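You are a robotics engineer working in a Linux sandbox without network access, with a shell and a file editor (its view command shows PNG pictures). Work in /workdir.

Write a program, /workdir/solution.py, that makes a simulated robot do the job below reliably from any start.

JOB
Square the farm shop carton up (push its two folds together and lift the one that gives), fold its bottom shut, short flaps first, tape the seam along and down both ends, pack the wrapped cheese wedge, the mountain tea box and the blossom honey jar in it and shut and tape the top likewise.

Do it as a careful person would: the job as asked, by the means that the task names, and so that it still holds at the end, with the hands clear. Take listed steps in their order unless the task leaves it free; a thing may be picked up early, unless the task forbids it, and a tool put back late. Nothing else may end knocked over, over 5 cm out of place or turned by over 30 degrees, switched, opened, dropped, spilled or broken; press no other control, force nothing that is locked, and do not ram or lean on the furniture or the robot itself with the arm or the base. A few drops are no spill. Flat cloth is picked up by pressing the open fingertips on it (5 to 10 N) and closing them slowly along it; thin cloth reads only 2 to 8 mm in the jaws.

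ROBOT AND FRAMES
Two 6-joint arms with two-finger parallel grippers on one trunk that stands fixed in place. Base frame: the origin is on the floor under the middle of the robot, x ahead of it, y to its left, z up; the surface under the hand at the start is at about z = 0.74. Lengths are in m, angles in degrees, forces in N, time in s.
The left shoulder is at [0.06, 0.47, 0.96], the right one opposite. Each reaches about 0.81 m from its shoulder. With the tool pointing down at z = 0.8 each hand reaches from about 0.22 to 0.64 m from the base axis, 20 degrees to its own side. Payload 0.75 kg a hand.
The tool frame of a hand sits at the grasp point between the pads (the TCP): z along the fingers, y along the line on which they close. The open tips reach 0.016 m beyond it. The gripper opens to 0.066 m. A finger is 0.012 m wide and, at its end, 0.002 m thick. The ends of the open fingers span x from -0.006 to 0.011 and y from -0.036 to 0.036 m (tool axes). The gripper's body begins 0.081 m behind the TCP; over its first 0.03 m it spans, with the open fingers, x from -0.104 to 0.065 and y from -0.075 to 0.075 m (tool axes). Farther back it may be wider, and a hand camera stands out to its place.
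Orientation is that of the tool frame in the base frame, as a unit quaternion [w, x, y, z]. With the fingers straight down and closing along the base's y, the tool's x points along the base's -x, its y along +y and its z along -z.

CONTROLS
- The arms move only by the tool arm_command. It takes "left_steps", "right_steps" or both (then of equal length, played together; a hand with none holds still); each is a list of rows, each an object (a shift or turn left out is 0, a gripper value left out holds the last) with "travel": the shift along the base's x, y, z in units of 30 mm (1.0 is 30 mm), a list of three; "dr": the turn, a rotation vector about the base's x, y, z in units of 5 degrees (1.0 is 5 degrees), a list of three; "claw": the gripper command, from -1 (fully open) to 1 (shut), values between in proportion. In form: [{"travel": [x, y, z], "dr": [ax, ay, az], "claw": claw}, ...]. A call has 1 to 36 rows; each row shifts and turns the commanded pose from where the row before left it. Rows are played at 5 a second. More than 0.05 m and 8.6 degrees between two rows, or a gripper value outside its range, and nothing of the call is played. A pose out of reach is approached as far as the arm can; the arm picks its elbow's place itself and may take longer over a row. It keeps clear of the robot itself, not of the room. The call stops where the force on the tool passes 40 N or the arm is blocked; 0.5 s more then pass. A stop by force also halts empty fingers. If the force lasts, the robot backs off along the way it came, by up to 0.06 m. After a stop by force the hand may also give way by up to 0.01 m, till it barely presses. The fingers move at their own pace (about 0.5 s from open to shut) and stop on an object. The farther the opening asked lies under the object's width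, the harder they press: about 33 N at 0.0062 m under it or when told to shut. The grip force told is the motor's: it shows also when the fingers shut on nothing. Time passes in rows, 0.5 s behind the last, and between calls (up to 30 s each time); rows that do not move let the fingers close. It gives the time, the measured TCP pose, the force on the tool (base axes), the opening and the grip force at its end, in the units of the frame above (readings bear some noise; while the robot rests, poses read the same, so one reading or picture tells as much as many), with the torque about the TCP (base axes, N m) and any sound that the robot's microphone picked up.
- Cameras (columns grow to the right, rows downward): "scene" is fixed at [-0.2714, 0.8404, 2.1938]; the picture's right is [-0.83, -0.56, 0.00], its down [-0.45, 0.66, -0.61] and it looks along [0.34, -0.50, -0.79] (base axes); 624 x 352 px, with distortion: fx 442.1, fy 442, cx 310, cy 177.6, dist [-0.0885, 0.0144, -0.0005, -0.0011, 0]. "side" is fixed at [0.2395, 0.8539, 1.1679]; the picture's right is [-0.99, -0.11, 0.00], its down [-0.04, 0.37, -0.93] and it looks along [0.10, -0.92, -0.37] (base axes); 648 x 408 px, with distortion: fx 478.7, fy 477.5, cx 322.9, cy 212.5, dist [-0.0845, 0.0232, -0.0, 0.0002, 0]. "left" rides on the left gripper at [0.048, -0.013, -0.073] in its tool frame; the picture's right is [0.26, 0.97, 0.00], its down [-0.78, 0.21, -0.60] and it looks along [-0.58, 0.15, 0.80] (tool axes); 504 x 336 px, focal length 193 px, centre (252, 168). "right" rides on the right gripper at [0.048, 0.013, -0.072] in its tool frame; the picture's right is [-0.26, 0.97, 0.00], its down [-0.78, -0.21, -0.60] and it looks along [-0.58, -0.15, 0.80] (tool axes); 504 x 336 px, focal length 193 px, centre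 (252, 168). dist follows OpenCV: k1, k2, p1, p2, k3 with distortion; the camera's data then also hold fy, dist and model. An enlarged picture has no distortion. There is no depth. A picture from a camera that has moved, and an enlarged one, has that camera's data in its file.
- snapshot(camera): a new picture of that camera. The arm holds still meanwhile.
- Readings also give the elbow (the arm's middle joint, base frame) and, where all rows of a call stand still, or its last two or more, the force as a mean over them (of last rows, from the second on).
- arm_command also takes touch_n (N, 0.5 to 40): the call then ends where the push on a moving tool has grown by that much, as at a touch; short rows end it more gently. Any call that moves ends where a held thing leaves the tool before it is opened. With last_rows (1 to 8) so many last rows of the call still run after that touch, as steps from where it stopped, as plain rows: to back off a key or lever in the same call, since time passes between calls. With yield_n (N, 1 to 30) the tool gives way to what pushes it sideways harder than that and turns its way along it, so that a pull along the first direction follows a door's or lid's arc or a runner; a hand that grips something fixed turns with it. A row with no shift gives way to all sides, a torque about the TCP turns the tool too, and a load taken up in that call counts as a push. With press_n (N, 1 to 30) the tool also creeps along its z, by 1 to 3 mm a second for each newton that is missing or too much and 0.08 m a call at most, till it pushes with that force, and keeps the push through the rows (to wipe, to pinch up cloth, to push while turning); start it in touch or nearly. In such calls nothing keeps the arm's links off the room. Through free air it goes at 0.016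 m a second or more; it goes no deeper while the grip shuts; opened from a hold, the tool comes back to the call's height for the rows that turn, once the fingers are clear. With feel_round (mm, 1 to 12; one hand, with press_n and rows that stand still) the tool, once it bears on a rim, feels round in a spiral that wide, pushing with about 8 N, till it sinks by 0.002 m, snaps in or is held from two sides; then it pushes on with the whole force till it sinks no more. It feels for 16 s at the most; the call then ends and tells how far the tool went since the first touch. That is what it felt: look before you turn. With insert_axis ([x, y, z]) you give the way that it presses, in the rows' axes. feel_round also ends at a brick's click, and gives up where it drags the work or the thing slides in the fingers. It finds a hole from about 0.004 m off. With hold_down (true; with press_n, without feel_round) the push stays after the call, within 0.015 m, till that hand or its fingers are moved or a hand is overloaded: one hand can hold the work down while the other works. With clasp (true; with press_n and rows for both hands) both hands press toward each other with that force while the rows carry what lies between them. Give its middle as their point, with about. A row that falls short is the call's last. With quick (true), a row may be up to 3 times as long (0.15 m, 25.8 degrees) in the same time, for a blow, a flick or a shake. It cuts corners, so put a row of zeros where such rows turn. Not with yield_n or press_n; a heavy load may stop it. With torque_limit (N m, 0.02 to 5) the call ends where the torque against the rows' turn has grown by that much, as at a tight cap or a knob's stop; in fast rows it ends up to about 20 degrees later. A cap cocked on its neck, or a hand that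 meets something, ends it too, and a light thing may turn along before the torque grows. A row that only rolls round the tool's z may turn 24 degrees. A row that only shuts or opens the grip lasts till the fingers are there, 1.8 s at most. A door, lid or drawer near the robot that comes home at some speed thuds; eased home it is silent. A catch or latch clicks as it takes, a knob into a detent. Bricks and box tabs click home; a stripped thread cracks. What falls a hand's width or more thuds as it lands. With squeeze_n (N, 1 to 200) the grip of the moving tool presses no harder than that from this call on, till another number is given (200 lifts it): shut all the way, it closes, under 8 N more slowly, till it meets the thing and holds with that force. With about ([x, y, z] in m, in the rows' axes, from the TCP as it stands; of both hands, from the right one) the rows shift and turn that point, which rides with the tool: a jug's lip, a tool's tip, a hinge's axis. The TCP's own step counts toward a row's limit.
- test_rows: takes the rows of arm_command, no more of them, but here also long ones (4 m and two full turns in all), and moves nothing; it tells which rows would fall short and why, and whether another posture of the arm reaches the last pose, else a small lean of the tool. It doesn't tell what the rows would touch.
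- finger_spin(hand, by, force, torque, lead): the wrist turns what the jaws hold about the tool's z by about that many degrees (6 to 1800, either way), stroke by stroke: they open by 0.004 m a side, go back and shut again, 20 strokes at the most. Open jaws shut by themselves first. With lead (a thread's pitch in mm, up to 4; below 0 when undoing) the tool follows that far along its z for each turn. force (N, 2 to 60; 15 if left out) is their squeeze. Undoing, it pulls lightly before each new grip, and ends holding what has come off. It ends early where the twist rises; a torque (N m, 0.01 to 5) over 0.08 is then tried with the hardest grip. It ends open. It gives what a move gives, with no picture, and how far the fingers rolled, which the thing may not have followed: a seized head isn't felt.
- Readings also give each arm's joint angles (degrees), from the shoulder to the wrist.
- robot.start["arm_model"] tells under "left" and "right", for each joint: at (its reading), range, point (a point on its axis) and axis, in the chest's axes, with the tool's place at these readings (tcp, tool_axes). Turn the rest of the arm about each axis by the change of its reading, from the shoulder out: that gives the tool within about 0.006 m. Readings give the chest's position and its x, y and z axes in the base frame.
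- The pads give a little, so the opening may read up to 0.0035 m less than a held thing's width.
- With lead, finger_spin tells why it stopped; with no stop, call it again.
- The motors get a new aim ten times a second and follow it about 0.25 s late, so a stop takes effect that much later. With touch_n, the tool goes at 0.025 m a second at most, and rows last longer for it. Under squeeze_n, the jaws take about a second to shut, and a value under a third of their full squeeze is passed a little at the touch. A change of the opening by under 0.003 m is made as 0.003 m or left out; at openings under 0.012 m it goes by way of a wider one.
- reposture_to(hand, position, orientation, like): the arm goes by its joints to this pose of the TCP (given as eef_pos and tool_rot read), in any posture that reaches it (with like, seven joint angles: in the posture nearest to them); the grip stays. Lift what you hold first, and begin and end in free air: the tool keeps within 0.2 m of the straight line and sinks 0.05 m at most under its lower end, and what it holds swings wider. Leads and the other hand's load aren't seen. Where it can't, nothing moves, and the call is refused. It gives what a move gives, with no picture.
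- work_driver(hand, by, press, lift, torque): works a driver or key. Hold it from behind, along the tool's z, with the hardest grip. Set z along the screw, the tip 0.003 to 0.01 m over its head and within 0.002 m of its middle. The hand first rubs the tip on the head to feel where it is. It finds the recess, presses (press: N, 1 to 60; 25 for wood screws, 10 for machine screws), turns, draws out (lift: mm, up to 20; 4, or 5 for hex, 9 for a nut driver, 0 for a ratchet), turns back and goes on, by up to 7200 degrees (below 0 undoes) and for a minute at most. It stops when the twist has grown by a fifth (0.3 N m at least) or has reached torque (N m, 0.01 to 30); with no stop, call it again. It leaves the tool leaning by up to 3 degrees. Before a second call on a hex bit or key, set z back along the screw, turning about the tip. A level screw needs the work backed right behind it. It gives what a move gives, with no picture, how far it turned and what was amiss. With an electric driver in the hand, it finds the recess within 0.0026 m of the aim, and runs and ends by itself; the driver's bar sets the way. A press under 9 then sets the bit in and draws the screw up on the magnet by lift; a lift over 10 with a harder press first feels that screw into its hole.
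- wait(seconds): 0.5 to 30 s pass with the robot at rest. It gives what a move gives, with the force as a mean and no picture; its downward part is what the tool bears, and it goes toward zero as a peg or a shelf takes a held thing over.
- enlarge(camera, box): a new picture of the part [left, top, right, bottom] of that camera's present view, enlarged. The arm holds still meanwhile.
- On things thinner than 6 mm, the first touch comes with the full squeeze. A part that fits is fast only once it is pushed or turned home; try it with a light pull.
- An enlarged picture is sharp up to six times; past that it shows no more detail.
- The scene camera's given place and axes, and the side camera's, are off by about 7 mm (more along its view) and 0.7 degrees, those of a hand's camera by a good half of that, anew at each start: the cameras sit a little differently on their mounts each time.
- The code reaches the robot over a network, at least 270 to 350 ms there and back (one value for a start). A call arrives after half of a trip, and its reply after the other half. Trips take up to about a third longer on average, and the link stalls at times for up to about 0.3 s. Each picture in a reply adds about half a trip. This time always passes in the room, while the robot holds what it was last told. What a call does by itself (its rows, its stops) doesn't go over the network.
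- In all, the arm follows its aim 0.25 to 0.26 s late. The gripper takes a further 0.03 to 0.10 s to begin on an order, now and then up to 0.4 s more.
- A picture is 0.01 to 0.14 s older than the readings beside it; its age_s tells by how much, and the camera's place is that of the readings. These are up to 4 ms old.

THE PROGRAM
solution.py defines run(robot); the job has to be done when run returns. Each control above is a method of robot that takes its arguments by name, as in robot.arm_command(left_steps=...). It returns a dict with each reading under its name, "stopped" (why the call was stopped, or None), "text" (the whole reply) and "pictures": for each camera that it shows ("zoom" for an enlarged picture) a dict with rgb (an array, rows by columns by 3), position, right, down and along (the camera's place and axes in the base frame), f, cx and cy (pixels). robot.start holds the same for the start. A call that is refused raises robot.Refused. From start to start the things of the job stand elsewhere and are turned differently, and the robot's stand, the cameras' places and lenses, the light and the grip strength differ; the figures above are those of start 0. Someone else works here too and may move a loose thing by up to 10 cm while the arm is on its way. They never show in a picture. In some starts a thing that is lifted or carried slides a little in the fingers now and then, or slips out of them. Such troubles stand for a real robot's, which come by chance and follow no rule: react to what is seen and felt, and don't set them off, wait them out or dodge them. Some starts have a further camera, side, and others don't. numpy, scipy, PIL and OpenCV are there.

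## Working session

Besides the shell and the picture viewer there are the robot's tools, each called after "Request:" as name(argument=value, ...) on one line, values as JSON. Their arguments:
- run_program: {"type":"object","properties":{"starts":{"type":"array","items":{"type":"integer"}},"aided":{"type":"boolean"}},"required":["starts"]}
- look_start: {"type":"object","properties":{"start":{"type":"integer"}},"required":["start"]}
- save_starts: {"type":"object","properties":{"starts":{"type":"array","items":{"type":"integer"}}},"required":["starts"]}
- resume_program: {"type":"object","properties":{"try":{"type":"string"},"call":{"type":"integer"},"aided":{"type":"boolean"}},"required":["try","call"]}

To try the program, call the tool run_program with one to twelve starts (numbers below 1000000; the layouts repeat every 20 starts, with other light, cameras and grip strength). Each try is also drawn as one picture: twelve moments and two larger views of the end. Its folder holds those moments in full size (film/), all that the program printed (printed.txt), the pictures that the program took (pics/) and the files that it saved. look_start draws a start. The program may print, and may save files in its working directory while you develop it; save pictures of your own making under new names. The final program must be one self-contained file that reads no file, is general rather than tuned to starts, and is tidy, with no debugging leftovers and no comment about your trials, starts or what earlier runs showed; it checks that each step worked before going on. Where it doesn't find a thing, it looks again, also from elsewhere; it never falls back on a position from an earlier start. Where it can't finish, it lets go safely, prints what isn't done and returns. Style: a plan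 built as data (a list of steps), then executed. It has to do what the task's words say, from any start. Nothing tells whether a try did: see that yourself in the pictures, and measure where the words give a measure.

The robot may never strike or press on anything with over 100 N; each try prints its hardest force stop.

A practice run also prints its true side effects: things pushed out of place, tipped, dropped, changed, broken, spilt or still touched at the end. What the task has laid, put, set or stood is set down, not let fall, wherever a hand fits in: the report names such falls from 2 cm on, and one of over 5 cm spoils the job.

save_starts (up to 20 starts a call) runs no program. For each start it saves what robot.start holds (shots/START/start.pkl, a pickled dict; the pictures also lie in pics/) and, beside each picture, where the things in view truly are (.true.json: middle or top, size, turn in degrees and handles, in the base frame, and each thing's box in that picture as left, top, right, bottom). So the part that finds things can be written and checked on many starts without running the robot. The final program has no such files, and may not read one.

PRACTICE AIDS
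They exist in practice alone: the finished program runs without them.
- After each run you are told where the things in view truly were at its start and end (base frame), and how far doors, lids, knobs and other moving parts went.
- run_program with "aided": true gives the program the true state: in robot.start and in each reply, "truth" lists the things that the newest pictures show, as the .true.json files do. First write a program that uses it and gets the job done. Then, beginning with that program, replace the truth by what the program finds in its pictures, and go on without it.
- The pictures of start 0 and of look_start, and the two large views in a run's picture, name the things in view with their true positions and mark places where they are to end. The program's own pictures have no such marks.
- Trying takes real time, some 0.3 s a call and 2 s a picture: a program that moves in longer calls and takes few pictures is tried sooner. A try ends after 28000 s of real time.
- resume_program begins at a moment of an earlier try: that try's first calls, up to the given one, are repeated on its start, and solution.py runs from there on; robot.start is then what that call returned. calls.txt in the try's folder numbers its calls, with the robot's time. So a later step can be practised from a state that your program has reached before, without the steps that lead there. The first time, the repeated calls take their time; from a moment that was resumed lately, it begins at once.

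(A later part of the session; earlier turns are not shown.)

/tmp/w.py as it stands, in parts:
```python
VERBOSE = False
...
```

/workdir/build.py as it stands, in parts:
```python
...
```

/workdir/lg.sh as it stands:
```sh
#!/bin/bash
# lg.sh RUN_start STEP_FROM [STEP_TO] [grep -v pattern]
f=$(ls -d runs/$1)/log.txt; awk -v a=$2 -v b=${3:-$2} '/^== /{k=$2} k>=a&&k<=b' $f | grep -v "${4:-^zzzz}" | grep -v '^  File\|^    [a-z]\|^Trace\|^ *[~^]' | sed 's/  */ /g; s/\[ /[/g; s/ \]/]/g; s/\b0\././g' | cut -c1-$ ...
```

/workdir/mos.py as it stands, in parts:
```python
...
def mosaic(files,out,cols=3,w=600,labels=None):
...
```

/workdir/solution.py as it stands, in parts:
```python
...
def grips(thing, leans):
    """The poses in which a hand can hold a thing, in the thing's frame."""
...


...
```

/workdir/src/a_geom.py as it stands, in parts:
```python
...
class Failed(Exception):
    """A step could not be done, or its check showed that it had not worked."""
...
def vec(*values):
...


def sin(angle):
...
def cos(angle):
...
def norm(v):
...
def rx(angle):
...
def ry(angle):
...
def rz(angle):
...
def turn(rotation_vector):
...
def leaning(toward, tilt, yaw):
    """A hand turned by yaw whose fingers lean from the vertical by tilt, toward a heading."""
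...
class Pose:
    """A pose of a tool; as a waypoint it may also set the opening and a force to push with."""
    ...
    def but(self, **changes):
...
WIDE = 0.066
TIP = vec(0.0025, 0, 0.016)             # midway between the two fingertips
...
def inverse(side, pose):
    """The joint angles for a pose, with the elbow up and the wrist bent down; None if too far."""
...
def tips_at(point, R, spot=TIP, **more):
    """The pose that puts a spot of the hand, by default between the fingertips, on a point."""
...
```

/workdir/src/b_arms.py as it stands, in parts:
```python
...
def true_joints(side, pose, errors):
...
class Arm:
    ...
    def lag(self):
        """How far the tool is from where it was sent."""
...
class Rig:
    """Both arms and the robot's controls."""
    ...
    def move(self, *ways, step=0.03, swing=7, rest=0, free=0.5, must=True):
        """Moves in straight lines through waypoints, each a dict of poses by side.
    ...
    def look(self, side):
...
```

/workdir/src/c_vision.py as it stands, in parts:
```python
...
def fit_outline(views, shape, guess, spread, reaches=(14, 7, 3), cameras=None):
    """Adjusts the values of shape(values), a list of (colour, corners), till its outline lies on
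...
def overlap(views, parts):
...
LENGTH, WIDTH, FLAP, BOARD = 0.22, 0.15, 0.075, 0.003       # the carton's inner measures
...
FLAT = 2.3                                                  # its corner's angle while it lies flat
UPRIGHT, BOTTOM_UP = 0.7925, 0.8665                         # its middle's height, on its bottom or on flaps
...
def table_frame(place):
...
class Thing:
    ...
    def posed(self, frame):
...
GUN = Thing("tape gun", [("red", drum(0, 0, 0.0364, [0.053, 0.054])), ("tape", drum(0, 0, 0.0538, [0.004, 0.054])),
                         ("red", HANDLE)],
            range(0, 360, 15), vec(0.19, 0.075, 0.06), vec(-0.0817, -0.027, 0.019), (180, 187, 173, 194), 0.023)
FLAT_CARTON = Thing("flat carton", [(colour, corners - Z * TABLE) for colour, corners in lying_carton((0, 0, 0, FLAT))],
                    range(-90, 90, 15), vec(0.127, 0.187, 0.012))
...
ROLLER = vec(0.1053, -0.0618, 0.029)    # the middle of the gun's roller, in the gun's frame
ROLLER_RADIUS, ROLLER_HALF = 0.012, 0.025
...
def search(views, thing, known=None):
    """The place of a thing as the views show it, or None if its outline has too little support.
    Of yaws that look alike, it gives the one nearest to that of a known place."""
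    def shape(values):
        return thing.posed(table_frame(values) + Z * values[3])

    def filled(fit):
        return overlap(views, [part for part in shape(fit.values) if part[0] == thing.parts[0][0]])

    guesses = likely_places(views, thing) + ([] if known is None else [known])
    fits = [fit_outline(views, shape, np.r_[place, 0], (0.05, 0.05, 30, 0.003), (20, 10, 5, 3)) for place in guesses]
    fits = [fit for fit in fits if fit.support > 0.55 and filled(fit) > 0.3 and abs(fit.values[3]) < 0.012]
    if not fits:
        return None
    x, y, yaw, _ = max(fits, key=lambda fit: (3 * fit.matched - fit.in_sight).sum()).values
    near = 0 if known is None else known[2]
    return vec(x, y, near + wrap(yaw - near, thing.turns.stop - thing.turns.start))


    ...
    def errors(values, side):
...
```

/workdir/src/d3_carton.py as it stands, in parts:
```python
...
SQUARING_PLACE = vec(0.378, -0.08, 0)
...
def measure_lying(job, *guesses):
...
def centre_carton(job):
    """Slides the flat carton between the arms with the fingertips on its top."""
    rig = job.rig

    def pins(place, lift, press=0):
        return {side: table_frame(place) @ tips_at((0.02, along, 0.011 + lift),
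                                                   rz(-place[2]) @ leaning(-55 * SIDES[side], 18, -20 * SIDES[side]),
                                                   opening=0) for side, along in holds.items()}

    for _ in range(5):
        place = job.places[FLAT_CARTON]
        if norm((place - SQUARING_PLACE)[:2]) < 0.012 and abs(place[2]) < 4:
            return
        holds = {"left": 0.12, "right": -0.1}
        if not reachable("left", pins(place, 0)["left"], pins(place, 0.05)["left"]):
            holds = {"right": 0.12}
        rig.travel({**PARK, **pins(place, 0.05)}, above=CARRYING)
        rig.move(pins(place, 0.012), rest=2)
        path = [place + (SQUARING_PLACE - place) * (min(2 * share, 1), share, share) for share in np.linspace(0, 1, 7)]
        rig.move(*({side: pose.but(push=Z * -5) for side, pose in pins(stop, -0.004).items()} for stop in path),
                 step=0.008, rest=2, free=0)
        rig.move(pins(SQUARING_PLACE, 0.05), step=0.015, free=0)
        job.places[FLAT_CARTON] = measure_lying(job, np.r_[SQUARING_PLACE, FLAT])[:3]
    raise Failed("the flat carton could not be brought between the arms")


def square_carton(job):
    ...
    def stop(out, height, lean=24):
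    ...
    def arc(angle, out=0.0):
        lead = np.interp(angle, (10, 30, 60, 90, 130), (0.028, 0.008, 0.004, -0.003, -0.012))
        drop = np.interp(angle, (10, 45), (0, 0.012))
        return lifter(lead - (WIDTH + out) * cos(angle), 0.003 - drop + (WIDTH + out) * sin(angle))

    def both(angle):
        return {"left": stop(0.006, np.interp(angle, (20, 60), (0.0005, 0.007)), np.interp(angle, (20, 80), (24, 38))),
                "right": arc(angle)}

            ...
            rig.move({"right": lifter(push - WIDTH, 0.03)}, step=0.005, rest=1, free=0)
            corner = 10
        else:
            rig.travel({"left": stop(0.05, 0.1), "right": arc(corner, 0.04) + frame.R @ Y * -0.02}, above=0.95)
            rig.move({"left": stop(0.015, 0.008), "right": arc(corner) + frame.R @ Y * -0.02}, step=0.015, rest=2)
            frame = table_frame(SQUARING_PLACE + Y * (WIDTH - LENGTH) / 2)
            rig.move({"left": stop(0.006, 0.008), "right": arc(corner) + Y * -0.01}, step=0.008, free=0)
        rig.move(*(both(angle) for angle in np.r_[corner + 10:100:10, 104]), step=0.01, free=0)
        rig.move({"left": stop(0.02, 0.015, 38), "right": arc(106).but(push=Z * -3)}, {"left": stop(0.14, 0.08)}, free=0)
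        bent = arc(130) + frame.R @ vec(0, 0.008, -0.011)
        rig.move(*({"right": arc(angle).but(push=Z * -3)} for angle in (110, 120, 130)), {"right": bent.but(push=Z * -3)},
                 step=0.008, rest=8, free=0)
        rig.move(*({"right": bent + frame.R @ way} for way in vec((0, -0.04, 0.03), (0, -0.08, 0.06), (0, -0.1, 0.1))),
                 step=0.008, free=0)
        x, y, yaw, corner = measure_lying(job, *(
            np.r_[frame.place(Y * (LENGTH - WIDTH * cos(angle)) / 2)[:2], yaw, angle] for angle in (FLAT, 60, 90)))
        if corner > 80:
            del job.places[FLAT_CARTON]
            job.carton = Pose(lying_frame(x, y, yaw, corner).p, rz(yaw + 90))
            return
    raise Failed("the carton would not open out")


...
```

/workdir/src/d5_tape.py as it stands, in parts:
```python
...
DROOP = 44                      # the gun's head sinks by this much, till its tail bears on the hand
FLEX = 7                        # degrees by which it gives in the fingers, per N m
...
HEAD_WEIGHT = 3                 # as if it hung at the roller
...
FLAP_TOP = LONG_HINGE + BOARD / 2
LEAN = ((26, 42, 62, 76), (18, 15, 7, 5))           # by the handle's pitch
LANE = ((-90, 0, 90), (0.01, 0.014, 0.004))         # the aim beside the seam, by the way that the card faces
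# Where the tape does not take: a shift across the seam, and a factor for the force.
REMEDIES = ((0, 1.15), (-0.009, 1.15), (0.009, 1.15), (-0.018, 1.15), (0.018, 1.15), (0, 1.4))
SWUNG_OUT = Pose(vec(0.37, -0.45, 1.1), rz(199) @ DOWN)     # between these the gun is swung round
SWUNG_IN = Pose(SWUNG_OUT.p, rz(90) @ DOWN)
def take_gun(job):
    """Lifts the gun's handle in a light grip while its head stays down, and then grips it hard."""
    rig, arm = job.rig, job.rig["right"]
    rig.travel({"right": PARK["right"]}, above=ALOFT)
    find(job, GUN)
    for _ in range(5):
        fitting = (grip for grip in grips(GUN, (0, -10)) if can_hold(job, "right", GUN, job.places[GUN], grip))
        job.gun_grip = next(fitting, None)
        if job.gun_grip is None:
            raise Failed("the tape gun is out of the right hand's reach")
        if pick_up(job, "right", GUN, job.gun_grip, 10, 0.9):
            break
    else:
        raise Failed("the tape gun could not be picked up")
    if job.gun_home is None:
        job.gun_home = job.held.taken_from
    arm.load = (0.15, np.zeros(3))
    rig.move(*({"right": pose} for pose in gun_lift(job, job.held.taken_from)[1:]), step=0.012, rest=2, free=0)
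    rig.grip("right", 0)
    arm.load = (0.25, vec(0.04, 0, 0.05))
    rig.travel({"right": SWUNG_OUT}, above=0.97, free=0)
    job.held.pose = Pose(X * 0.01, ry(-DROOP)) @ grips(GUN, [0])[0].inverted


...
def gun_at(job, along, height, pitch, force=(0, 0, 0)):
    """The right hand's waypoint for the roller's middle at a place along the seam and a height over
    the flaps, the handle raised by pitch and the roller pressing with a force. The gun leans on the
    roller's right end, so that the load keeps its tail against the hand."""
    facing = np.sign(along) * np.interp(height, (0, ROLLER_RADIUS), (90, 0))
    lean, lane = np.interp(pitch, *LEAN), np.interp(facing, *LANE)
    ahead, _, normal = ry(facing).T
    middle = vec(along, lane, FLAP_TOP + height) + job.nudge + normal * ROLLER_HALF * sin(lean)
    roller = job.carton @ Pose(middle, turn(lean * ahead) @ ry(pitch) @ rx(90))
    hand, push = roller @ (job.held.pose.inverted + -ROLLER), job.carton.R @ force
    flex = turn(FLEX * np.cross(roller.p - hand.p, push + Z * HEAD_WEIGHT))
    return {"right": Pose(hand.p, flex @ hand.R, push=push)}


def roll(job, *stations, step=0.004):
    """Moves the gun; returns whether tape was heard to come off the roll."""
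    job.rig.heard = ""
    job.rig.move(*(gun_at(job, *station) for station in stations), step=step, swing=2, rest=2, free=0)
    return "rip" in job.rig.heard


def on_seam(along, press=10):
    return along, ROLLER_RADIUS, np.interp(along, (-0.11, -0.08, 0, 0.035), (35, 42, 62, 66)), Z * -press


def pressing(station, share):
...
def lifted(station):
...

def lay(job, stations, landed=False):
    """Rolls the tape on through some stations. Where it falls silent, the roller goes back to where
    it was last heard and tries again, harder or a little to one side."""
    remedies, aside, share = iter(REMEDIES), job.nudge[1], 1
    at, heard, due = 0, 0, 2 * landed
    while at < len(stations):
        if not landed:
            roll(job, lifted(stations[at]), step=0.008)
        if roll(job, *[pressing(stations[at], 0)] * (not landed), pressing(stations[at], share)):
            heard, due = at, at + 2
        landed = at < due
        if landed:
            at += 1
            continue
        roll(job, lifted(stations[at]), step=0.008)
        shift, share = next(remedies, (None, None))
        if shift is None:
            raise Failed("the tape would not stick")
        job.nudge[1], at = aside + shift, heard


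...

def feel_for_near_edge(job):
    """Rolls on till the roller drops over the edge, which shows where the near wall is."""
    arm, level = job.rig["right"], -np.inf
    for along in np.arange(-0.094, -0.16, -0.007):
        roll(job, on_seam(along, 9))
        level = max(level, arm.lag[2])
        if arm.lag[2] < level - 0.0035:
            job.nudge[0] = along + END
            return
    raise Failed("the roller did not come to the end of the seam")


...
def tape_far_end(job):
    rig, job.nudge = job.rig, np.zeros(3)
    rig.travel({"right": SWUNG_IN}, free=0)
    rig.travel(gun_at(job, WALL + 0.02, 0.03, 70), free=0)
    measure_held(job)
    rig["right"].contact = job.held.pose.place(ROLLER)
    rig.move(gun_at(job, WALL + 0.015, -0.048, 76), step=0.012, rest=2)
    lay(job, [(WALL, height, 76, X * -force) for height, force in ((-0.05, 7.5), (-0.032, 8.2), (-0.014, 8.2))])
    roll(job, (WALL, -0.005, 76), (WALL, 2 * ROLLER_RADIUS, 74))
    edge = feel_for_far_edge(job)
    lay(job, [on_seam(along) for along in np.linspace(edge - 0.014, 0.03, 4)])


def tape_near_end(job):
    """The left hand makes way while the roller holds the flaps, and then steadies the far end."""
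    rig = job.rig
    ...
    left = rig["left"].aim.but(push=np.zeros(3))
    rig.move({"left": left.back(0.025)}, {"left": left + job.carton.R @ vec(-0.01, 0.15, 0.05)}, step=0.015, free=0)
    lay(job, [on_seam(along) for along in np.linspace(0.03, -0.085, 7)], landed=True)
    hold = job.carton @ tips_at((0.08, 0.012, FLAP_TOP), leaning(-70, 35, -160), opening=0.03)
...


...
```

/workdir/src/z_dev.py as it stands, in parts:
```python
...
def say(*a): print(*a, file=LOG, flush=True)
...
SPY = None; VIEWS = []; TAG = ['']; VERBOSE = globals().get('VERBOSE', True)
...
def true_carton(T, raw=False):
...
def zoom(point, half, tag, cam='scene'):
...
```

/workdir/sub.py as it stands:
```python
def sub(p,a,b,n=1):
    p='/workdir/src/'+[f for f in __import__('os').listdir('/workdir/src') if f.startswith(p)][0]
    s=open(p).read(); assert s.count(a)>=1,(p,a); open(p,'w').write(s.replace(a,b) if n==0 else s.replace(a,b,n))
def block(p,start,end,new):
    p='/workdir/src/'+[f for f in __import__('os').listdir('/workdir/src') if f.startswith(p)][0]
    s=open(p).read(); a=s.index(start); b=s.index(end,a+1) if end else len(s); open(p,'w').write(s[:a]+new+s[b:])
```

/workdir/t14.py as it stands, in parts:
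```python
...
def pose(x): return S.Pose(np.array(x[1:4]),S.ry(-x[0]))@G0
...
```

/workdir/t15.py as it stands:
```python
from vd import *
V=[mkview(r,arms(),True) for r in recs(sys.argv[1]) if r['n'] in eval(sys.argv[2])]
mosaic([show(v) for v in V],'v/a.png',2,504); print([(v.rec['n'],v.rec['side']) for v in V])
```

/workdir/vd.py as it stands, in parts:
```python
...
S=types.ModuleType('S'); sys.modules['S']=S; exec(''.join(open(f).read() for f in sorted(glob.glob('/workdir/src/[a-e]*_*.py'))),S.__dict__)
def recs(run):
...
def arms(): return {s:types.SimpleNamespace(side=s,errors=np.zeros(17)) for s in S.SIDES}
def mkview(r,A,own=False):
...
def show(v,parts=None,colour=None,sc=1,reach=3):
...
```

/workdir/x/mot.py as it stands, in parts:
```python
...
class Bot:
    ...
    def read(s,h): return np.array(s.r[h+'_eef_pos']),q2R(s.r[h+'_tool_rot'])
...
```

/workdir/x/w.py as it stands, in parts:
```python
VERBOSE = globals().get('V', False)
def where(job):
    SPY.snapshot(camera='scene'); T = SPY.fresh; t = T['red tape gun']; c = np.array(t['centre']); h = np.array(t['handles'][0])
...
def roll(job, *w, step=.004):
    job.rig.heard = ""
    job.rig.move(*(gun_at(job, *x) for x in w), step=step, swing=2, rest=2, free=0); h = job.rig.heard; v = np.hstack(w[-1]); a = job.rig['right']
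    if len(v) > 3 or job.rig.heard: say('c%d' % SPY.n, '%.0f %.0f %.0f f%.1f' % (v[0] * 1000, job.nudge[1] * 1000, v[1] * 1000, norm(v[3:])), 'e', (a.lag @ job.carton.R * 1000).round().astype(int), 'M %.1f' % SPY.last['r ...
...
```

View /workdir/runs/077_start14/film.png

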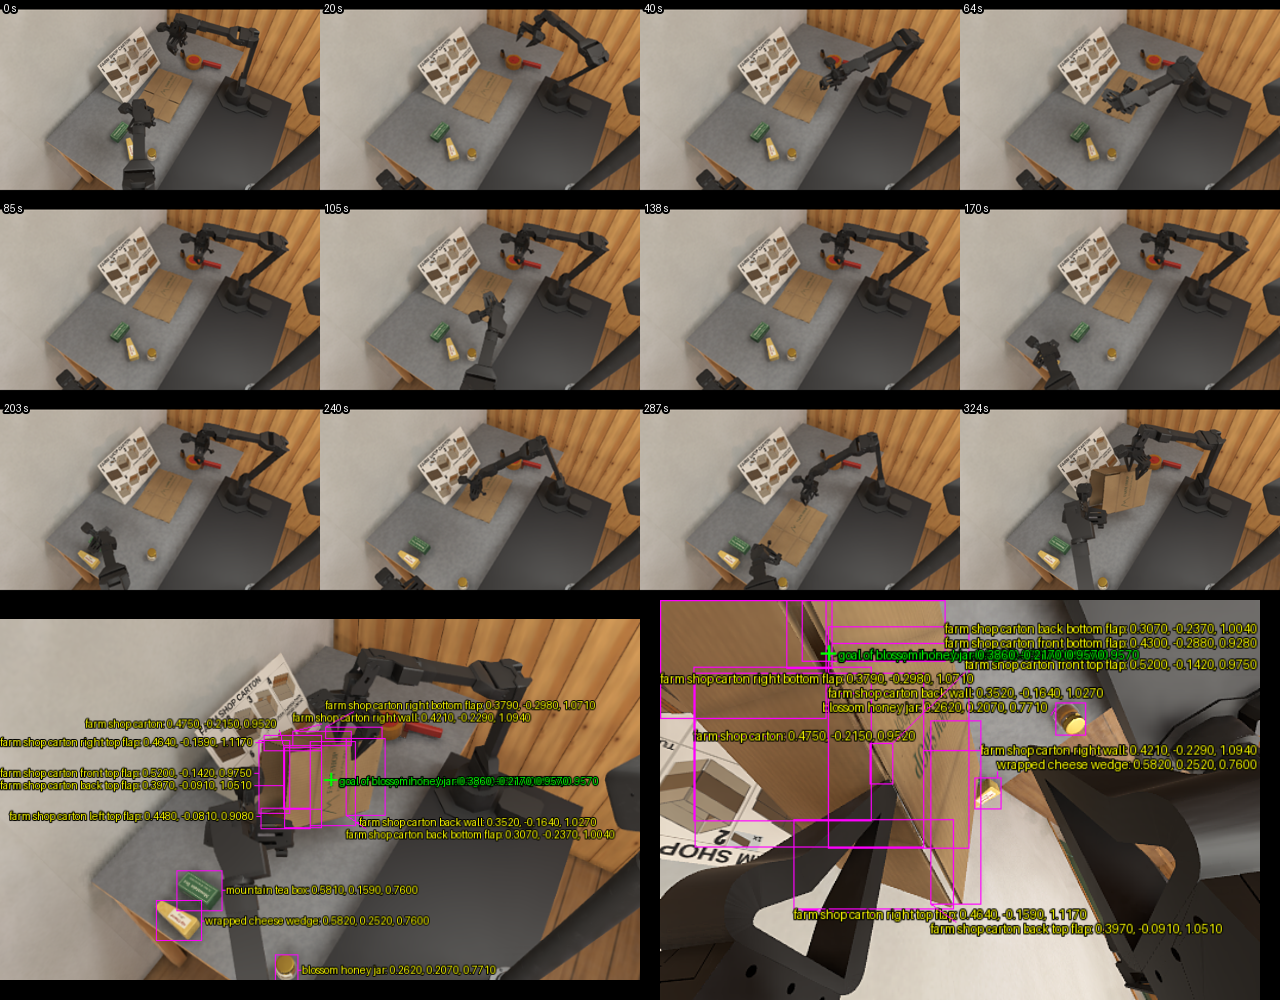

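```bash
cd /workdir; cat > /tmp/ln.py <<'E'
import sys; sys.path.insert(0,'/workdir')
from vd import *
from S import *
job=types.SimpleNamespace(nudge=np.zeros(3),held=types.SimpleNamespace(pose=Pose(X*0.01,ry(-DROOP))@grips(GUN,[0])[0].inverted))
for z in (BOTTOM_UP,UPRIGHT):
  job.carton=Pose(vec(.365,-.015,z),rz(-18))
  for along,ps in ((.106,(66,58,50)),(.03,(66,58,50)),(-.03,(55,45)),(-.1,(37,))):
    for p in ps:
      out=[]
      for lean in (7,13,17):
        S.LEAN=((0,90),(lean,lean)); g=gun_at(job,along,.012,p,Z*-10)['right']; q=inverse('right',g); out.append(None if q is None else q[[2,3,4,5]].round().astype(int).tolist())
      print(z,along,p,out)
E
python3 /tmp/ln.py; python3 t15.py 077_start0 "[157,159]"
```

```text
0.8665 0.106 66 [[82, 7, 33, -34], [91, 14, 24, -40], [97, 23, 19, -48]]
0.8665 0.106 58 [[88, -12, 27, -20], [96, -13, 18, -17], [102, -15, 12, -14]]
0.8665 0.106 50 [[93, -37, 25, 2], [101, -51, 18, 18], [106, -67, 15, 35]]
0.8665 0.03 66 [[88, -10, 31, -14], [97, -11, 23, -12], [103, -11, 17, -11]]
0.8665 0.03 58 [[92, -30, 30, 3], [100, -40, 23, 14], [105, -50, 19, 25]]
0.8665 0.03 50 [[95, -50, 32, 19], [103, -64, 28, 35], [107, -75, 26, 47]]
0.8665 -0.03 55 [[93, -47, 37, 21], [101, -58, 32, 34], [106, -68, 30, 45]]
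0.8665 -0.03 45 [[94, -64, 42, 34], [102, -74, 41, 47], [106, -82, 41, 56]]
0.8665 -0.1 37 [[88, -72, 57, 41], [95, -79, 57, 52], [98, -84, 58, 59]]
0.7925 0.106 66 [[94, 11, 19, -39], [102, 30, 11, -57], [107, 62, 8, -88]]
0.7925 0.106 58 [[98, -23, 14, -8], [106, -44, 6, 15], [111, -121, 4, 92]]
0.7925 0.106 50 [[102, -65, 16, 32], [110, -98, 14, 67], [114, -120, 16, 90]]
0.7925 0.03 66 [[99, -17, 18, -7], [107, -26, 9, 3], [113, -53, 4, 31]]
0.7925 0.03 58 [[102, -49, 20, 23], [110, -74, 15, 50], [115, -97, 14, 74]]
0.7925 0.03 50 [[104, -72, 25, 44], [111, -91, 25, 65], [116, -104, 26, 79]]
0.7925 -0.03 55 [[103, -64, 29, 42], [110, -81, 27, 61], [115, -93, 28, 74]]
0.7925 -0.03 45 [[103, -79, 38, 53], [110, -90, 39, 68], [114, -98, 41, 77]]
0.7925 -0.1 37 [[96, -80, 54, 56], [102, -87, 56, 67], [105, -92, 58, 74]]
[(157, 'right'), (159, 'right')]
```

View /workdir/v/a.png

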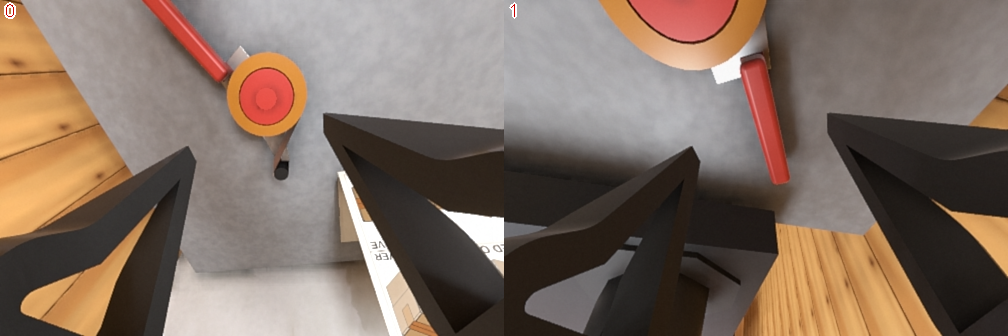

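```bash
cd /workdir; cat > t18.py <<'E'
from vd import *
run,n,th=sys.argv[1],int(sys.argv[2]),getattr(S,sys.argv[3]); guess=np.array(eval(sys.argv[4]))
v=[mkview(r,arms(),True) for r in recs(run) if r['n']==n][0]
shape=lambda x: th.posed(S.table_frame(x)+S.Z*x[3])
f=S.fit_outline([v],shape,np.r_[guess,0],(0.05,0.05,30,0.003),(20,10,5,3)); print(f,f.support,S.overlap([v],[p for p in shape(f.values) if p[0]==th.parts[0][0]]))
mosaic([show(v,shape(f.values),c) for c in dict.fromkeys(c for c,_ in th.parts)],'v/a.png',2,504)
E
python3 t18.py 077_start0 159 GUN "[.389,-.479,28]"; for r in runs/05[2-9]* runs/06*; do [ -f $r/log.txt ] && awk '/^== /{k=$2} k==2' $r/log.txt | grep " c[0-9]* [lr] " | awk -F'F' '{print $2}' | awk -F'w' '{printf "%s",$1}' | tr -s ' ' | grep . | sed "s|^|$(basename $r) |" | cut -c1-260; done
```

```text
Fit(values=array([ 0.388, -0.478, 27.997, -0.002]), matched=array([66]), in_sight=array([117])) 0.5409836065573771 0.79191595
052_start10  [0 1 2] [1 0 5] [ 3 -3 3] [2 0 4] [ 8 -10 2] [ -3 -10 17] [-1 0 -7] [ 0 1 -6] [ 10 -11 6] [ 1 2 -4] 
052_start3  [ 6 -2 4] [0 2 4] [2 0 4] [ -7 -13 10] [ 2 5 -6] [-6 7 -6] [7 7 5] [ 1 -1 4] [1 0 4] [0 0 3] [1 2 4] [ 7 -4 5] [-10 -6 16] [ 1 0 -6] [ 0 0 -6] [ 6 -7 3] [ 1 1 -5] 
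052_start8  [1 0 4] [ 1 -1 -4] [1 1 4] [ -6 -11 7] [ 0 2 -6] [8 6 5] [-7 7 -8] [2 0 4] [ 1 -1 3] [ 1 -1 4] [ 1 -1 4] [-10 -5 15] [ 6 -4 4] [ 0 -1 -6] [ 0 -1 -6] [ 0 -1 -5] [ 2 -3 -2] 
```

View /workdir/v/a.png

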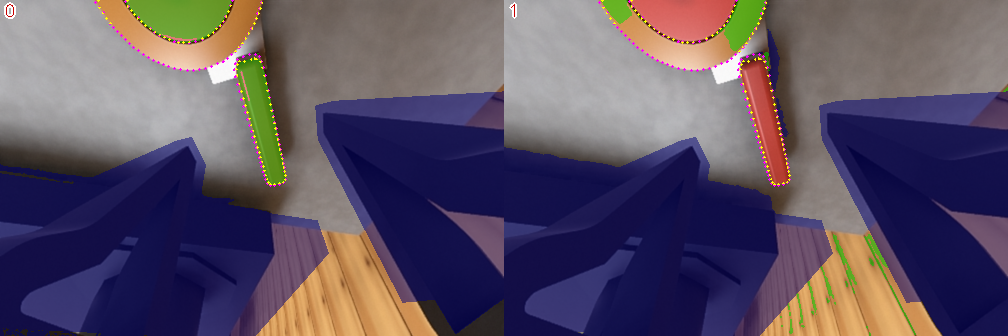

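```bash
cd /workdir
python3 - <<'E'
from sub import *
sub('c_v','''    fits = [fit for fit in fits if fit.support > 0.55 and filled(fit) > 0.3 and abs(fit.values[3]) < 0.012]
''','''    least = 0.55 if known is None else 0.35
    fits = [fit for fit in fits if fit.support > least and filled(fit) > 0.3 and abs(fit.values[3]) < 0.012]
''')
sub('d3','''    def pins(place, lift, press=0):''','''    def pins(place, lift):''')
sub('d3','''    for _ in range(5):
        place = job.places[FLAT_CARTON]
''','''    depth = 0.002
    for _ in range(7):
        place = job.places[FLAT_CARTON]
''')
block('d3','        rig.move(*({side: pose.but(push=Z * -5) for side, pose in pins(stop','    raise Failed("the flat carton could not be brought','''        pressed = [{side: pose.but(push=Z * -4) for side, pose in pins(stop, -depth).items()} for stop in path]
        if not rig.move(*pressed, step=0.008, rest=2, free=0, must=False):
            depth -= 0.006
        rig.move({side: rig[side].aim.but(push=np.zeros(3)) + Z * 0.05 for side in holds}, step=0.015, free=0)
        job.places[FLAT_CARTON] = measure_lying(job, np.r_[SQUARING_PLACE, FLAT], np.r_[place, FLAT])[:3]
        if norm((job.places[FLAT_CARTON] - place)[:2]) < 0.006:
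            depth += 0.003
''')
s=open('x/w.py').read()
s=s.replace("VERBOSE = globals().get('V', False)\n","").replace('''    job.rig.heard = ""
''','''    global VERBOSE
    job.rig.heard = ""; VERBOSE = False
''').replace("h = job.rig.heard;","VERBOSE = True; h = job.rig.heard;")
open('x/w.py','w').write(s)
E
cat > tp.sh <<'E'
#!/bin/bash
# tp.sh RUN_start FROM TO : log without move lines
W=${W:-130} ./lg.sh $1 ${2:-7} ${3:-30} "TEXT None\|search\|^ c[0-9]* [lr] " 
E
cat > x/sq.py <<'E'
_mv = Rig.move
def _m(self, *ways, **k):
    if TAG[0] == 3 and len(ways) == 3 and 'right' in ways[0] and k.get('step') == .008:
        self.look('right'); zoom(self['right'].pose.p, .08, 'a', 'side' if 'side' in SPY.start['pictures'] else 'scene')
        for w in ways:
            _mv(self, w, **k); v = self.look('right'); say(true_carton(v.truth)); zoom(self['right'].pose.p, .08, 'a', 'side' if 'side' in SPY.start['pictures'] else 'scene')
        return True
    return _mv(self, *ways, **k)
Rig.move = _m
E
python3 build.py x/w.py x/sq.py HALT=1 LAST=3 @077_start14:3
```

```text
resume 077_start14 call 105
```

Request:
resume_program(try="077_start14", call=105, aided=true)

```text
start 14: the program ran to its end; ended at 330 s after 24 calls; force stops 0; side effects: none; picture: runs/078_start14/film.png
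truly, at the start (base frame, m): farm shop carton middle [0.467, -0.264, 0.742], turned -85.0 degrees; wrapped cheese wedge middle [0.42, 0.085, 0.76], turned -38.0 degrees; farm shop carton inside top [0.423, -0.268, 0.818], turned -85.0 degrees; mountain tea box middle [0.535, 0.035, 0.76], turned -91.0 degrees; blossom honey jar middle [0.306, 0.057, 0.771], turned 177.0 degrees; farm shop carton back bottom flap middle [0.391, -0.421, 0.751], turned to 0.0 degrees (shut 90.0, open 0.0); farm shop carton back wall middle [0.48, -0.413, 0.751], turned to 178.0 degrees (shut 90.0, open 0.0); farm shop carton right bottom flap middle [0.398, -0.455, 0.744], turned to -0.0 degrees (shut 90.0, open 0.0); farm shop carton right wall middle [0.482, -0.449, 0.744], turned to 2.0 degrees (shut 90.0, open 0.0); farm shop carton left bottom flap middle [0.379, -0.236, 0.748], turned to 0.0 degrees (shut 90.0, open 0.0); farm shop carton left wall middle [0.464, -0.229, 0.748], turned to 2.0 degrees (shut 90.0, open 0.0); farm shop carton back top flap middle [0.568, -0.406, 0.751], turned to 0.0 degrees (shut 90.0, open 0.0); farm shop carton right top flap middle [0.567, -0.441, 0.744], turned to -0.0 degrees (shut 90.0, open 0.0); farm shop carton front bottom flap middle [0.378, -0.271, 0.742], turned to 0.0 degrees (shut 90.0, open 0.0); farm shop carton left top flap middle [0.549, -0.222, 0.748], turned to 0.0 degrees (shut 90.0, open 0.0); farm shop carton front top flap middle [0.556, -0.257, 0.742], turned to 0.0 degrees (shut 90.0, open 0.0)
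truly, at the end (base frame, m): farm shop carton middle [0.381, -0.05, 0.742], turned -89.0 degrees; wrapped cheese wedge middle [0.582, 0.252, 0.76], turned -1.0 degrees; farm shop carton inside top [0.336, -0.05, 0.818], turned -89.0 degrees; mountain tea box middle [0.581, 0.159, 0.76], turned 0.0 degrees; blossom honey jar middle [0.262, 0.207, 0.771], turned 178.0 degrees; farm shop carton back bottom flap middle [0.292, -0.054, 0.895], turned to 0.0 degrees (shut 90.0, open 0.0); farm shop carton back wall middle [0.381, -0.052, 0.895], turned to 91.0 degrees (shut 90.0, open 0.0); farm shop carton back top flap middle [0.469, -0.05, 0.896], turned to -0.1 degrees (shut 90.0, open 0.0); farm shop carton right bottom flap middle [0.298, -0.164, 0.818], turned to -0.0 degrees (shut 90.0, open 0.0); farm shop carton right wall middle [0.383, -0.163, 0.819], turned to 89.0 degrees (shut 90.0, open 0.0); farm shop carton left wall middle [0.379, 0.061, 0.819], turned to 89.0 degrees (shut 90.0, open 0.0); farm shop carton left bottom flap middle [0.294, 0.059, 0.819], turned to -0.0 degrees (shut 90.0, open 0.0); farm shop carton right top flap middle [0.468, -0.161, 0.818], turned to -0.0 degrees (shut 90.0, open 0.0); farm shop carton left top flap middle [0.463, 0.063, 0.819], turned to -0.0 degrees (shut 90.0, open 0.0); farm shop carton front bottom flap middle [0.292, -0.051, 0.742], turned to 0.0 degrees (shut 90.0, open 0.0)
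truly, parts that move: farm shop carton back bottom flap turns from 90 (shut) to 0 (open) degrees: 0 at the start, 0 to 0 on the way, 0 at the end; farm shop carton back wall turns from 90 (shut) to 0 (open) degrees: 178 at the start, 45 to 178 on the way, 91 at the end; farm shop carton right bottom flap turns from 90 (shut) to 0 (open) degrees: -0 at the start, -0 to -0 on the way, -0 at the end; farm shop carton right wall turns from 90 (shut) to 0 (open) degrees: 2 at the start, 2 to 135 on the way, 89 at the end; farm shop carton left bottom flap turns from 90 (shut) to 0 (open) degrees: 0 at the start, 0 to 0 on the way, -0 at the end; farm shop carton left wall turns from 90 (shut) to 0 (open) degrees: 2 at the start, 2 to 135 on the way, 89 at the end; farm shop carton back top flap turns from 90 (shut) to 0 (open) degrees: 0 at the start, -0.1 to 0 on the way, -0.1 at the end; farm shop carton right top flap turns from 90 (shut) to 0 (open) degrees: -0 at the start, -0 to -0 on the way, -0 at the end
calls 129
```

```bash
cd /workdir; W=150 ./lg.sh 078_start14 3 3; ls runs/078_start14/z*; python3 mos.py 4 380 runs/078_start14/z*.png $(ls runs/078_start14/pics/*_right.png | tail -5 | head -4)
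```

```text
== 3 square the carton up (call 105)
 c106 r [.393 -.256 .823] e [-.2 -1.6 .8] [-.2 -.1 -.3] F [1 1 4] w .066 q [24 19 114 24 43 13]
 c106 l [.374 .122 .813] e [-1.8 1.3 1.3] [.5 -.1 .1] F [0 -1 4] w .066 q [-42 27 106 -29 32 -111]
 c107 r [.39 -.25 .783] e [-2.1 -.5 .3] [-. -.1 .1] F [2 -1 3] w .066 q [25 25 114 26 37 10]
 c107 l [.375 .122 .772] e [-.6 1.1 .4] [.3 -.1 .4] F [0 -1 3] w .066 q [-42 32 106 -35 27 -104]
 c108 r [.39 -.25 .77] e [-2.8 -.3 -.2] [-. .3 -.1] F [-1 1 4] w .066 q [25 27 114 27 36 9]
 c108 l [.375 .121 .762] e [-.8 .2 .7] [.2 -.4 -.1] F [-1 0 3] w .066 q [-42 34 106 -37 26 -102]
 c109 l [.373 .122 .754] e [-2.2 1.2 2.4] [.1 .3 .2] F [-8 8 12] w .0654 q [-42 35 106 -38 26 -100]
 c110 r [.404 -.225 .77] e [13.5 -26.1 -.6] [-1.1 .1 -2.5] F [-10 -18 10] w .066 q [28 30 108 24 38 18]
 c111 r [.403 -.224 .787] e [12.8 -24.2 -5.2] [-1.4 .3 -1.8] F [2 -13 -7] w .066 q [28 28 108 22 41 19]
 c112 r [.393 -.057 .917] e [7.8 2.1 17.9] [1.6 -1.8 -.6] F [-5 -7 15] w .0657 q [45 30 76 17 64 42]
 c112 l [.38 .133 .753] e [5. 9.2 -1.6] [.4 .2 1.3] F [0 4 3] w .066 q [-35 36 113 -78 27 -58]
 c113 r [.392 -.049 .915] e [7.4 6.2 17.6] [1.8 -2. -.3] F [-3 -2 16] w .0651 q [46 31 74 17 64 42]
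 c113 l [.37 .255 .831] e [-.1 . -.8] [-.2 .3 .3] F [8 -4 -6] w .066 q [-24 14 123 -36 36 -88]
 c114 r [.393 .003 .876] e [10.3 .4 18.1] [1.2 -1.5 -.8] F [-9 -12 19] w .066 q [50 42 61 16 66 47]
 c118 r [.387 -.036 .883] e [2.7 1.4 -4.2] [-.3 . -.2] F [8 11 -2] w .066 q [47 36 71 16 65 44]
[.38 -.004 .801] hd -88.9 Zz .00 th 131 
 c121 r [.389 -.079 .912] e [2.8 -1.6 -5.5] [-.7 .2 -.3] F [8 9 -2] w .066 q [44 28 78 17 66 41]
[.38 -.024 .815] hd -88.9 Zz -.00 th 109 
 c124 r [.388 -.098 .952] e [1.3 -.6 -5.7] [-.9 .4 .] F [1 2 -6] w .066 q [42 24 78 17 71 40]
[.381 -.051 .819] hd -89.0 Zz -.00 th 89 
 c127 r [.335 -.189 1.154] e [4.9 .8 -1.6] [-.1 .5 -.1] F [7 5 4] w .066 q [37 -1 74 19 93 -20]
 c127 l [.332 .127 1.157] e [1.7 -2.4 .7] [-.6 .4 -.4] F [-7 7 -8] w .066 q [-48 8 63 -8 92 11]
 TRUE c129 [.381 -.051 .819] hd -89.0 Zz .00 th 89 
 carton [.379 -.05 1.957 89.295] support [.92]
runs/078_start14/z117_a.png
runs/078_start14/z120_a.png
runs/078_start14/z123_a.png
runs/078_start14/z126_a.png
```

View /workdir/v/a.png

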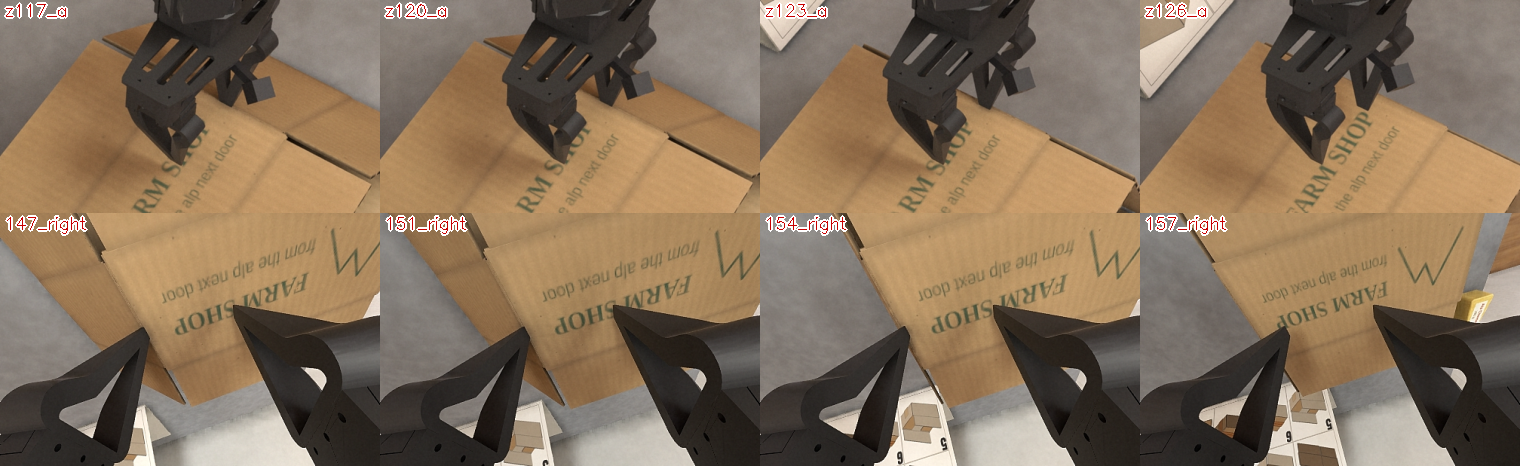

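```bash
cd /workdir; python3 - <<'E'
from sub import *
sub('d3','''        lead = np.interp(angle, (10, 30, 60, 90, 130), (0.028, 0.008, 0.004, -0.003, -0.012))
        drop = np.interp(angle, (10, 45), (0, 0.012))
''','''        lead = np.interp(angle, (10, 30, 60, 90, 104), (0.028, 0.008, 0.004, -0.003, -0.006))
        drop = np.interp(angle, (10, 45, 104), (0, 0.012, 0.006))
''')
sub('d3','''    def both(angle):''','''    def presser(angle, lift, press=0):
        """The front fingertip on the upper wall, so that the rear one does not wedge in the fold."""
        point = (0, WIDE - WIDTH * cos(angle), 2 * BOARD + WIDTH * sin(angle) + lift)
        return {"right": frame @ tips_at(point, leaning(90, -6, 0), TIP + Y * WIDE / 2, push=Z * -press)}

    def both(angle):''')
block('d3','        rig.move({"left": stop(0.02, 0.015, 38), "right": arc(106)','        x, y, yaw, corner = measure_lying','''        rig.move(presser(104, -0.004, 4), swing=3, rest=1, free=0)
        rig.move({"left": stop(0.02, 0.015, 38), **presser(106, -0.004, 4)}, {"left": stop(0.14, 0.08)}, free=0)
        rig.move(*(presser(angle, -0.004, 4) for angle in (115, 125, 137)), step=0.008, rest=8, free=0)
        rig.move(presser(125, 0.002), presser(110, 0.006), presser(95, 0.015), presser(90, 0.05), step=0.008, free=0)
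''')
sub('d5','LEAN = ((26, 42, 62, 76), (18, 15, 7, 5))           # by the handle\'s pitch\n','LEAN = ((26, 45, 52, 64, 70, 76), (18, 15, 5, 5, 12, 5))    # by the handle\'s pitch\n')
E
cat > /tmp/ln.py <<'E'
import sys; sys.path.insert(0,'/workdir')
from vd import *
from S import *
job=types.SimpleNamespace(nudge=np.zeros(3),held=types.SimpleNamespace(pose=Pose(X*0.01,ry(-DROOP))@grips(GUN,[0])[0].inverted))
for x,yaw,dr in ((.365,-18,44),(.385,-14,48),(.35,-22,40)):
  job.carton=Pose(vec(x,-.015,UPRIGHT),rz(yaw)); job.held.pose=Pose(X*0.01,ry(-dr))@grips(GUN,[0])[0].inverted
  for along,ps in ((.106,(70,74)),(.03,(70,74,60,45,40))):
    for p in ps:
      out=[]
      for lean in (5,11,13,15):
        S.LEAN=((0,90),(lean,lean)); g=gun_at(job,along,.012,p,Z*-10)['right']; q=inverse('right',g); out.append(None if q is None else q[[3,4]].round().astype(int).tolist())
      print(x,along,p,out)
E
python3 /tmp/ln.py
```

```text
0.365 0.106 70 [[17, 26], [32, 18], [40, 16], [50, 15]]
0.365 0.106 74 [[23, 30], [38, 23], [45, 22], [53, 20]]
0.365 0.03 70 [[-2, 22], [3, 14], [6, 11], [12, 8]]
0.365 0.03 74 [[9, 25], [20, 17], [27, 14], [36, 12]]
0.365 0.03 60 [[-37, 21], [-56, 15], [-66, 13], [-79, 12]]
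0.365 0.03 45 [[-76, 30], [-91, 30], [-96, 31], [-101, 32]]
0.365 0.03 40 [[-84, 35], [-96, 36], [-100, 37], [-104, 38]]
0.385 0.106 70 [[17, 34], [29, 27], [35, 25], [41, 23]]
0.385 0.106 74 [[22, 39], [33, 32], [38, 30], [44, 29]]
0.385 0.03 70 [[6, 29], [15, 21], [19, 18], [25, 16]]
0.385 0.03 74 [[13, 33], [24, 25], [29, 23], [35, 21]]
0.385 0.03 60 [[-21, 24], [-28, 15], [-32, 13], [-38, 10]]
0.385 0.03 45 [[-67, 28], [-84, 26], [-90, 26], [-96, 26]]
0.385 0.03 40 [[-78, 32], [-92, 31], [-97, 32], [-101, 33]]
0.35 0.106 70 [[13, 18], [36, 10], [51, 8], [73, 8]]
0.35 0.106 74 [[24, 21], [46, 15], [57, 14], [70, 13]]
0.35 0.03 70 [[-18, 17], [-31, 8], [-44, 6], [-73, 4]]
0.35 0.03 74 [[-1, 18], [5, 9], [12, 6], [31, 3]]
0.35 0.03 60 [[-55, 20], [-80, 17], [-90, 17], [-100, 18]]
0.35 0.03 45 [[-83, 33], [-97, 35], [-101, 36], [-105, 37]]
0.35 0.03 40 [[-88, 38], [-99, 41], [-102, 42], [-105, 43]]
```

```bash
cd /workdir; python3 - <<'E'
from sub import *
block('d5','LEAN = ((26','SWUNG_OUT =','''LEAN = ((-90, 0, 90), (18, 13, 5))                  # of the gun, by the way that the card faces
LANE = ((-90, 0, 90), (0.002, 0.006, 0.002))        # likewise, the aim beside the seam
# Where the tape does not take: a shift across the seam, and a factor for the force.
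REMEDIES = ((-0.011, 1.15), (0.011, 1.15), (0, 1.3), (-0.023, 1.15), (0.023, 1.15), (-0.006, 1.45), (0.006, 1.45))
''')
block('d5','    lean, lane = np.interp(pitch','def roll(','''    ahead, _, normal = ry(facing).T
    middle, push = vec(along, np.interp(facing, *LANE), FLAP_TOP + height) + job.nudge, job.carton.R @ force
    for lean in np.arange(np.interp(facing, *LEAN), 0, -1):
        roller = job.carton @ Pose(middle + normal * ROLLER_HALF * sin(lean), turn(lean * ahead) @ ry(pitch) @ rx(90))
        hand = roller @ (job.held.pose.inverted + -ROLLER)
        flex = turn(FLEX * np.cross(roller.p - hand.p, push + Z * HEAD_WEIGHT))
        hand = Pose(hand.p, flex @ hand.R, push=push)
        joints = true_joints("right", hand, job.rig["right"].errors)
        if joints is None or joints[4] - job.rig["right"].errors[4] > 14:
            break
    return {"right": hand}


''')
sub('d5','''roller's right end, so that the load keeps its tail against the hand."""''','''roller's right end, so that the load keeps its tail against the hand, but not so far that the
    wrist straightens."""''')
sub('d5','''    return along, ROLLER_RADIUS, np.interp(along, (-0.11, -0.08, 0, 0.035), (35, 42, 62, 66)), Z * -press
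''','''    return along, ROLLER_RADIUS, np.interp(along, (-0.11, 0.04), (35, 46)), Z * -press


def on_far_seam(along, press=10):
    """The handle stands steeply here, to clear the left hand."""
    return along, ROLLER_RADIUS, 72, Z * -press
''')
block('d5','def lay(','def feel_for_near_edge','''def lay(job, stations, landed=False, due=2):
    """Rolls the tape on through some stations; it is due to be heard by one of them. Where it falls
    silent or tears, the roller goes back to where it was last heard and tries again, harder or a
    little to one side."""
    remedies, aside, share = iter(REMEDIES), job.nudge[1], 1
    at = heard = 0
    while at < len(stations):
        if not landed:
            roll(job, lifted(stations[at]), step=0.008)
        rips = roll(job, *[pressing(stations[at], 0)] * (not landed), pressing(stations[at], share))
        torn = landed and "snap" in job.rig.heard
        if rips and not torn:
            heard, due = at, at + 2
        landed = at < due and not torn
        if landed:
            at += 1
            continue
        roll(job, lifted(stations[at]), step=0.008)
        shift, share = next(remedies, (None, None))
        if shift is None:
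            raise Failed("the tape would not stick")
        job.nudge[1], at = aside + shift, heard


def feel_for_far_edge(job):
    """Presses the roller down a little farther in each time, till it no longer slips off the edge."""
    for along in np.arange(0.102, 0.05, -0.007):
        station = on_far_seam(along, 11)
        roll(job, lifted(station), step=0.008)
        roll(job, pressing(station, 0), station)
        if job.rig["right"].lag[2] > -0.014:
            return along
        roll(job, lifted(station), step=0.008)
    raise Failed("the roller would not stay on the seam")


''')
sub('d5','''((-0.05, 7.5), (-0.032, 8.2), (-0.014, 8.2))])''','''((-0.05, 7.5), (-0.032, 8.2), (-0.014, 8.2))],
        due=0)''')
sub('d5','''    lay(job, [on_seam(along) for along in np.linspace(edge - 0.014, 0.03, 4)])''','''    lay(job, [on_far_seam(along) for along in np.linspace(edge, 0.02, 5)], landed=True)''')
sub('d5','''    lay(job, [on_seam(along) for along in np.linspace(0.03, -0.085, 7)], landed=True)''','''    roll(job, *((0.025, 0.03, pitch) for pitch in range(72, 45, -5)), step=0.008)
    lay(job, [on_seam(along) for along in np.linspace(0.035, -0.085, 8)], due=3)''')
E
python3 - <<'E'
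s=open('/workdir/dry2.py').read()
s=s.replace("saturation=0,project","saturation=0,value=0,past_fingers=np.zeros(1),project").replace("S.sample=lambda im,p:np.full(len(p),next(cnt)%3==1,float)","S.sample=lambda im,p:np.zeros(p.shape[:-1])")
s=s.replace("' heard: rip snap' if sys._getframe(5).f_code.co_name=='roll' or sys._getframe(6).f_code.co_name=='roll' else ''","(' heard: snap' if 'cut_tape' in F else ' heard: rip') if 'roll' in F else ''").replace("            s.r['clock']+=","            F=[f.name for f in __import__('traceback').extract_stack()]\n            s.r['clock']+=").replace("(8,122)","(11,122)")
open('/workdir/dry2.py','w').write(s)
E
python3 build.py; python3 dry2.py 8 10
```

```text
Could not slide the flat carton between the arms: the flat carton could not be brought between the arms.
Could not slide the flat carton between the arms: the flat carton could not be brought between the arms.
Could not slide the flat carton between the arms: the flat carton could not be brought between the arms.
Not done: slide the flat carton between the arms; square the carton up; stand it bottom up; fold the bottom's short flaps; turn the seam toward the robot; fold the bottom's long flaps; take the tape gun; tape the bottom's far end; tape the bottom's seam and near end; put the tape gun back; check the tape gun's place; check the bottom's tape; turn the carton upright; spread the top's long flaps; pack the cheese wedge; pack the tea box; pack the honey jar; fold the top's short flaps; fold the top's long flaps; take the tape gun; tape the top's far end; tape the top's seam and near end; put the tape gun back; check the tape gun's place; check the top's tape.
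calls 195
8 cpu 5 clock 788
   == 2 slide the flat ca FAILED c105 the flat carton could not be brought between the arms ['centre_carton:1142']
   == 2 slide the flat ca FAILED c149 the flat carton could not be brought between the arms ['centre_carton:1142']
   == 2 slide the flat ca FAILED c193 the flat carton could not be brought between the arms ['centre_carton:1142']
Could not slide the flat carton between the arms: the flat carton could not be brought between the arms.
Could not slide the flat carton between the arms: the flat carton could not be brought between the arms.
Could not slide the flat carton between the arms: the flat carton could not be brought between the arms.
Not done: slide the flat carton between the arms; square the carton up; stand it bottom up; fold the bottom's short flaps; turn the seam toward the robot; fold the bottom's long flaps; take the tape gun; tape the bottom's far end; tape the bottom's seam and near end; put the tape gun back; check the tape gun's place; check the bottom's tape; turn the carton upright; spread the top's long flaps; pack the cheese wedge; pack the tea box; pack the honey jar; fold the top's short flaps; fold the top's long flaps; take the tape gun; tape the top's far end; tape the top's seam and near end; put the tape gun back; check the tape gun's place; check the top's tape.
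calls 174
10 cpu 5 clock 683
   == 2 slide the flat ca FAILED c96 the flat carton could not be brought between the arms ['centre_carton:1142']
   == 2 slide the flat ca FAILED c134 the flat carton could not be brought between the arms ['centre_carton:1142']
   == 2 slide the flat ca FAILED c172 the flat carton could not be brought between the arms ['centre_carton:1142']
```

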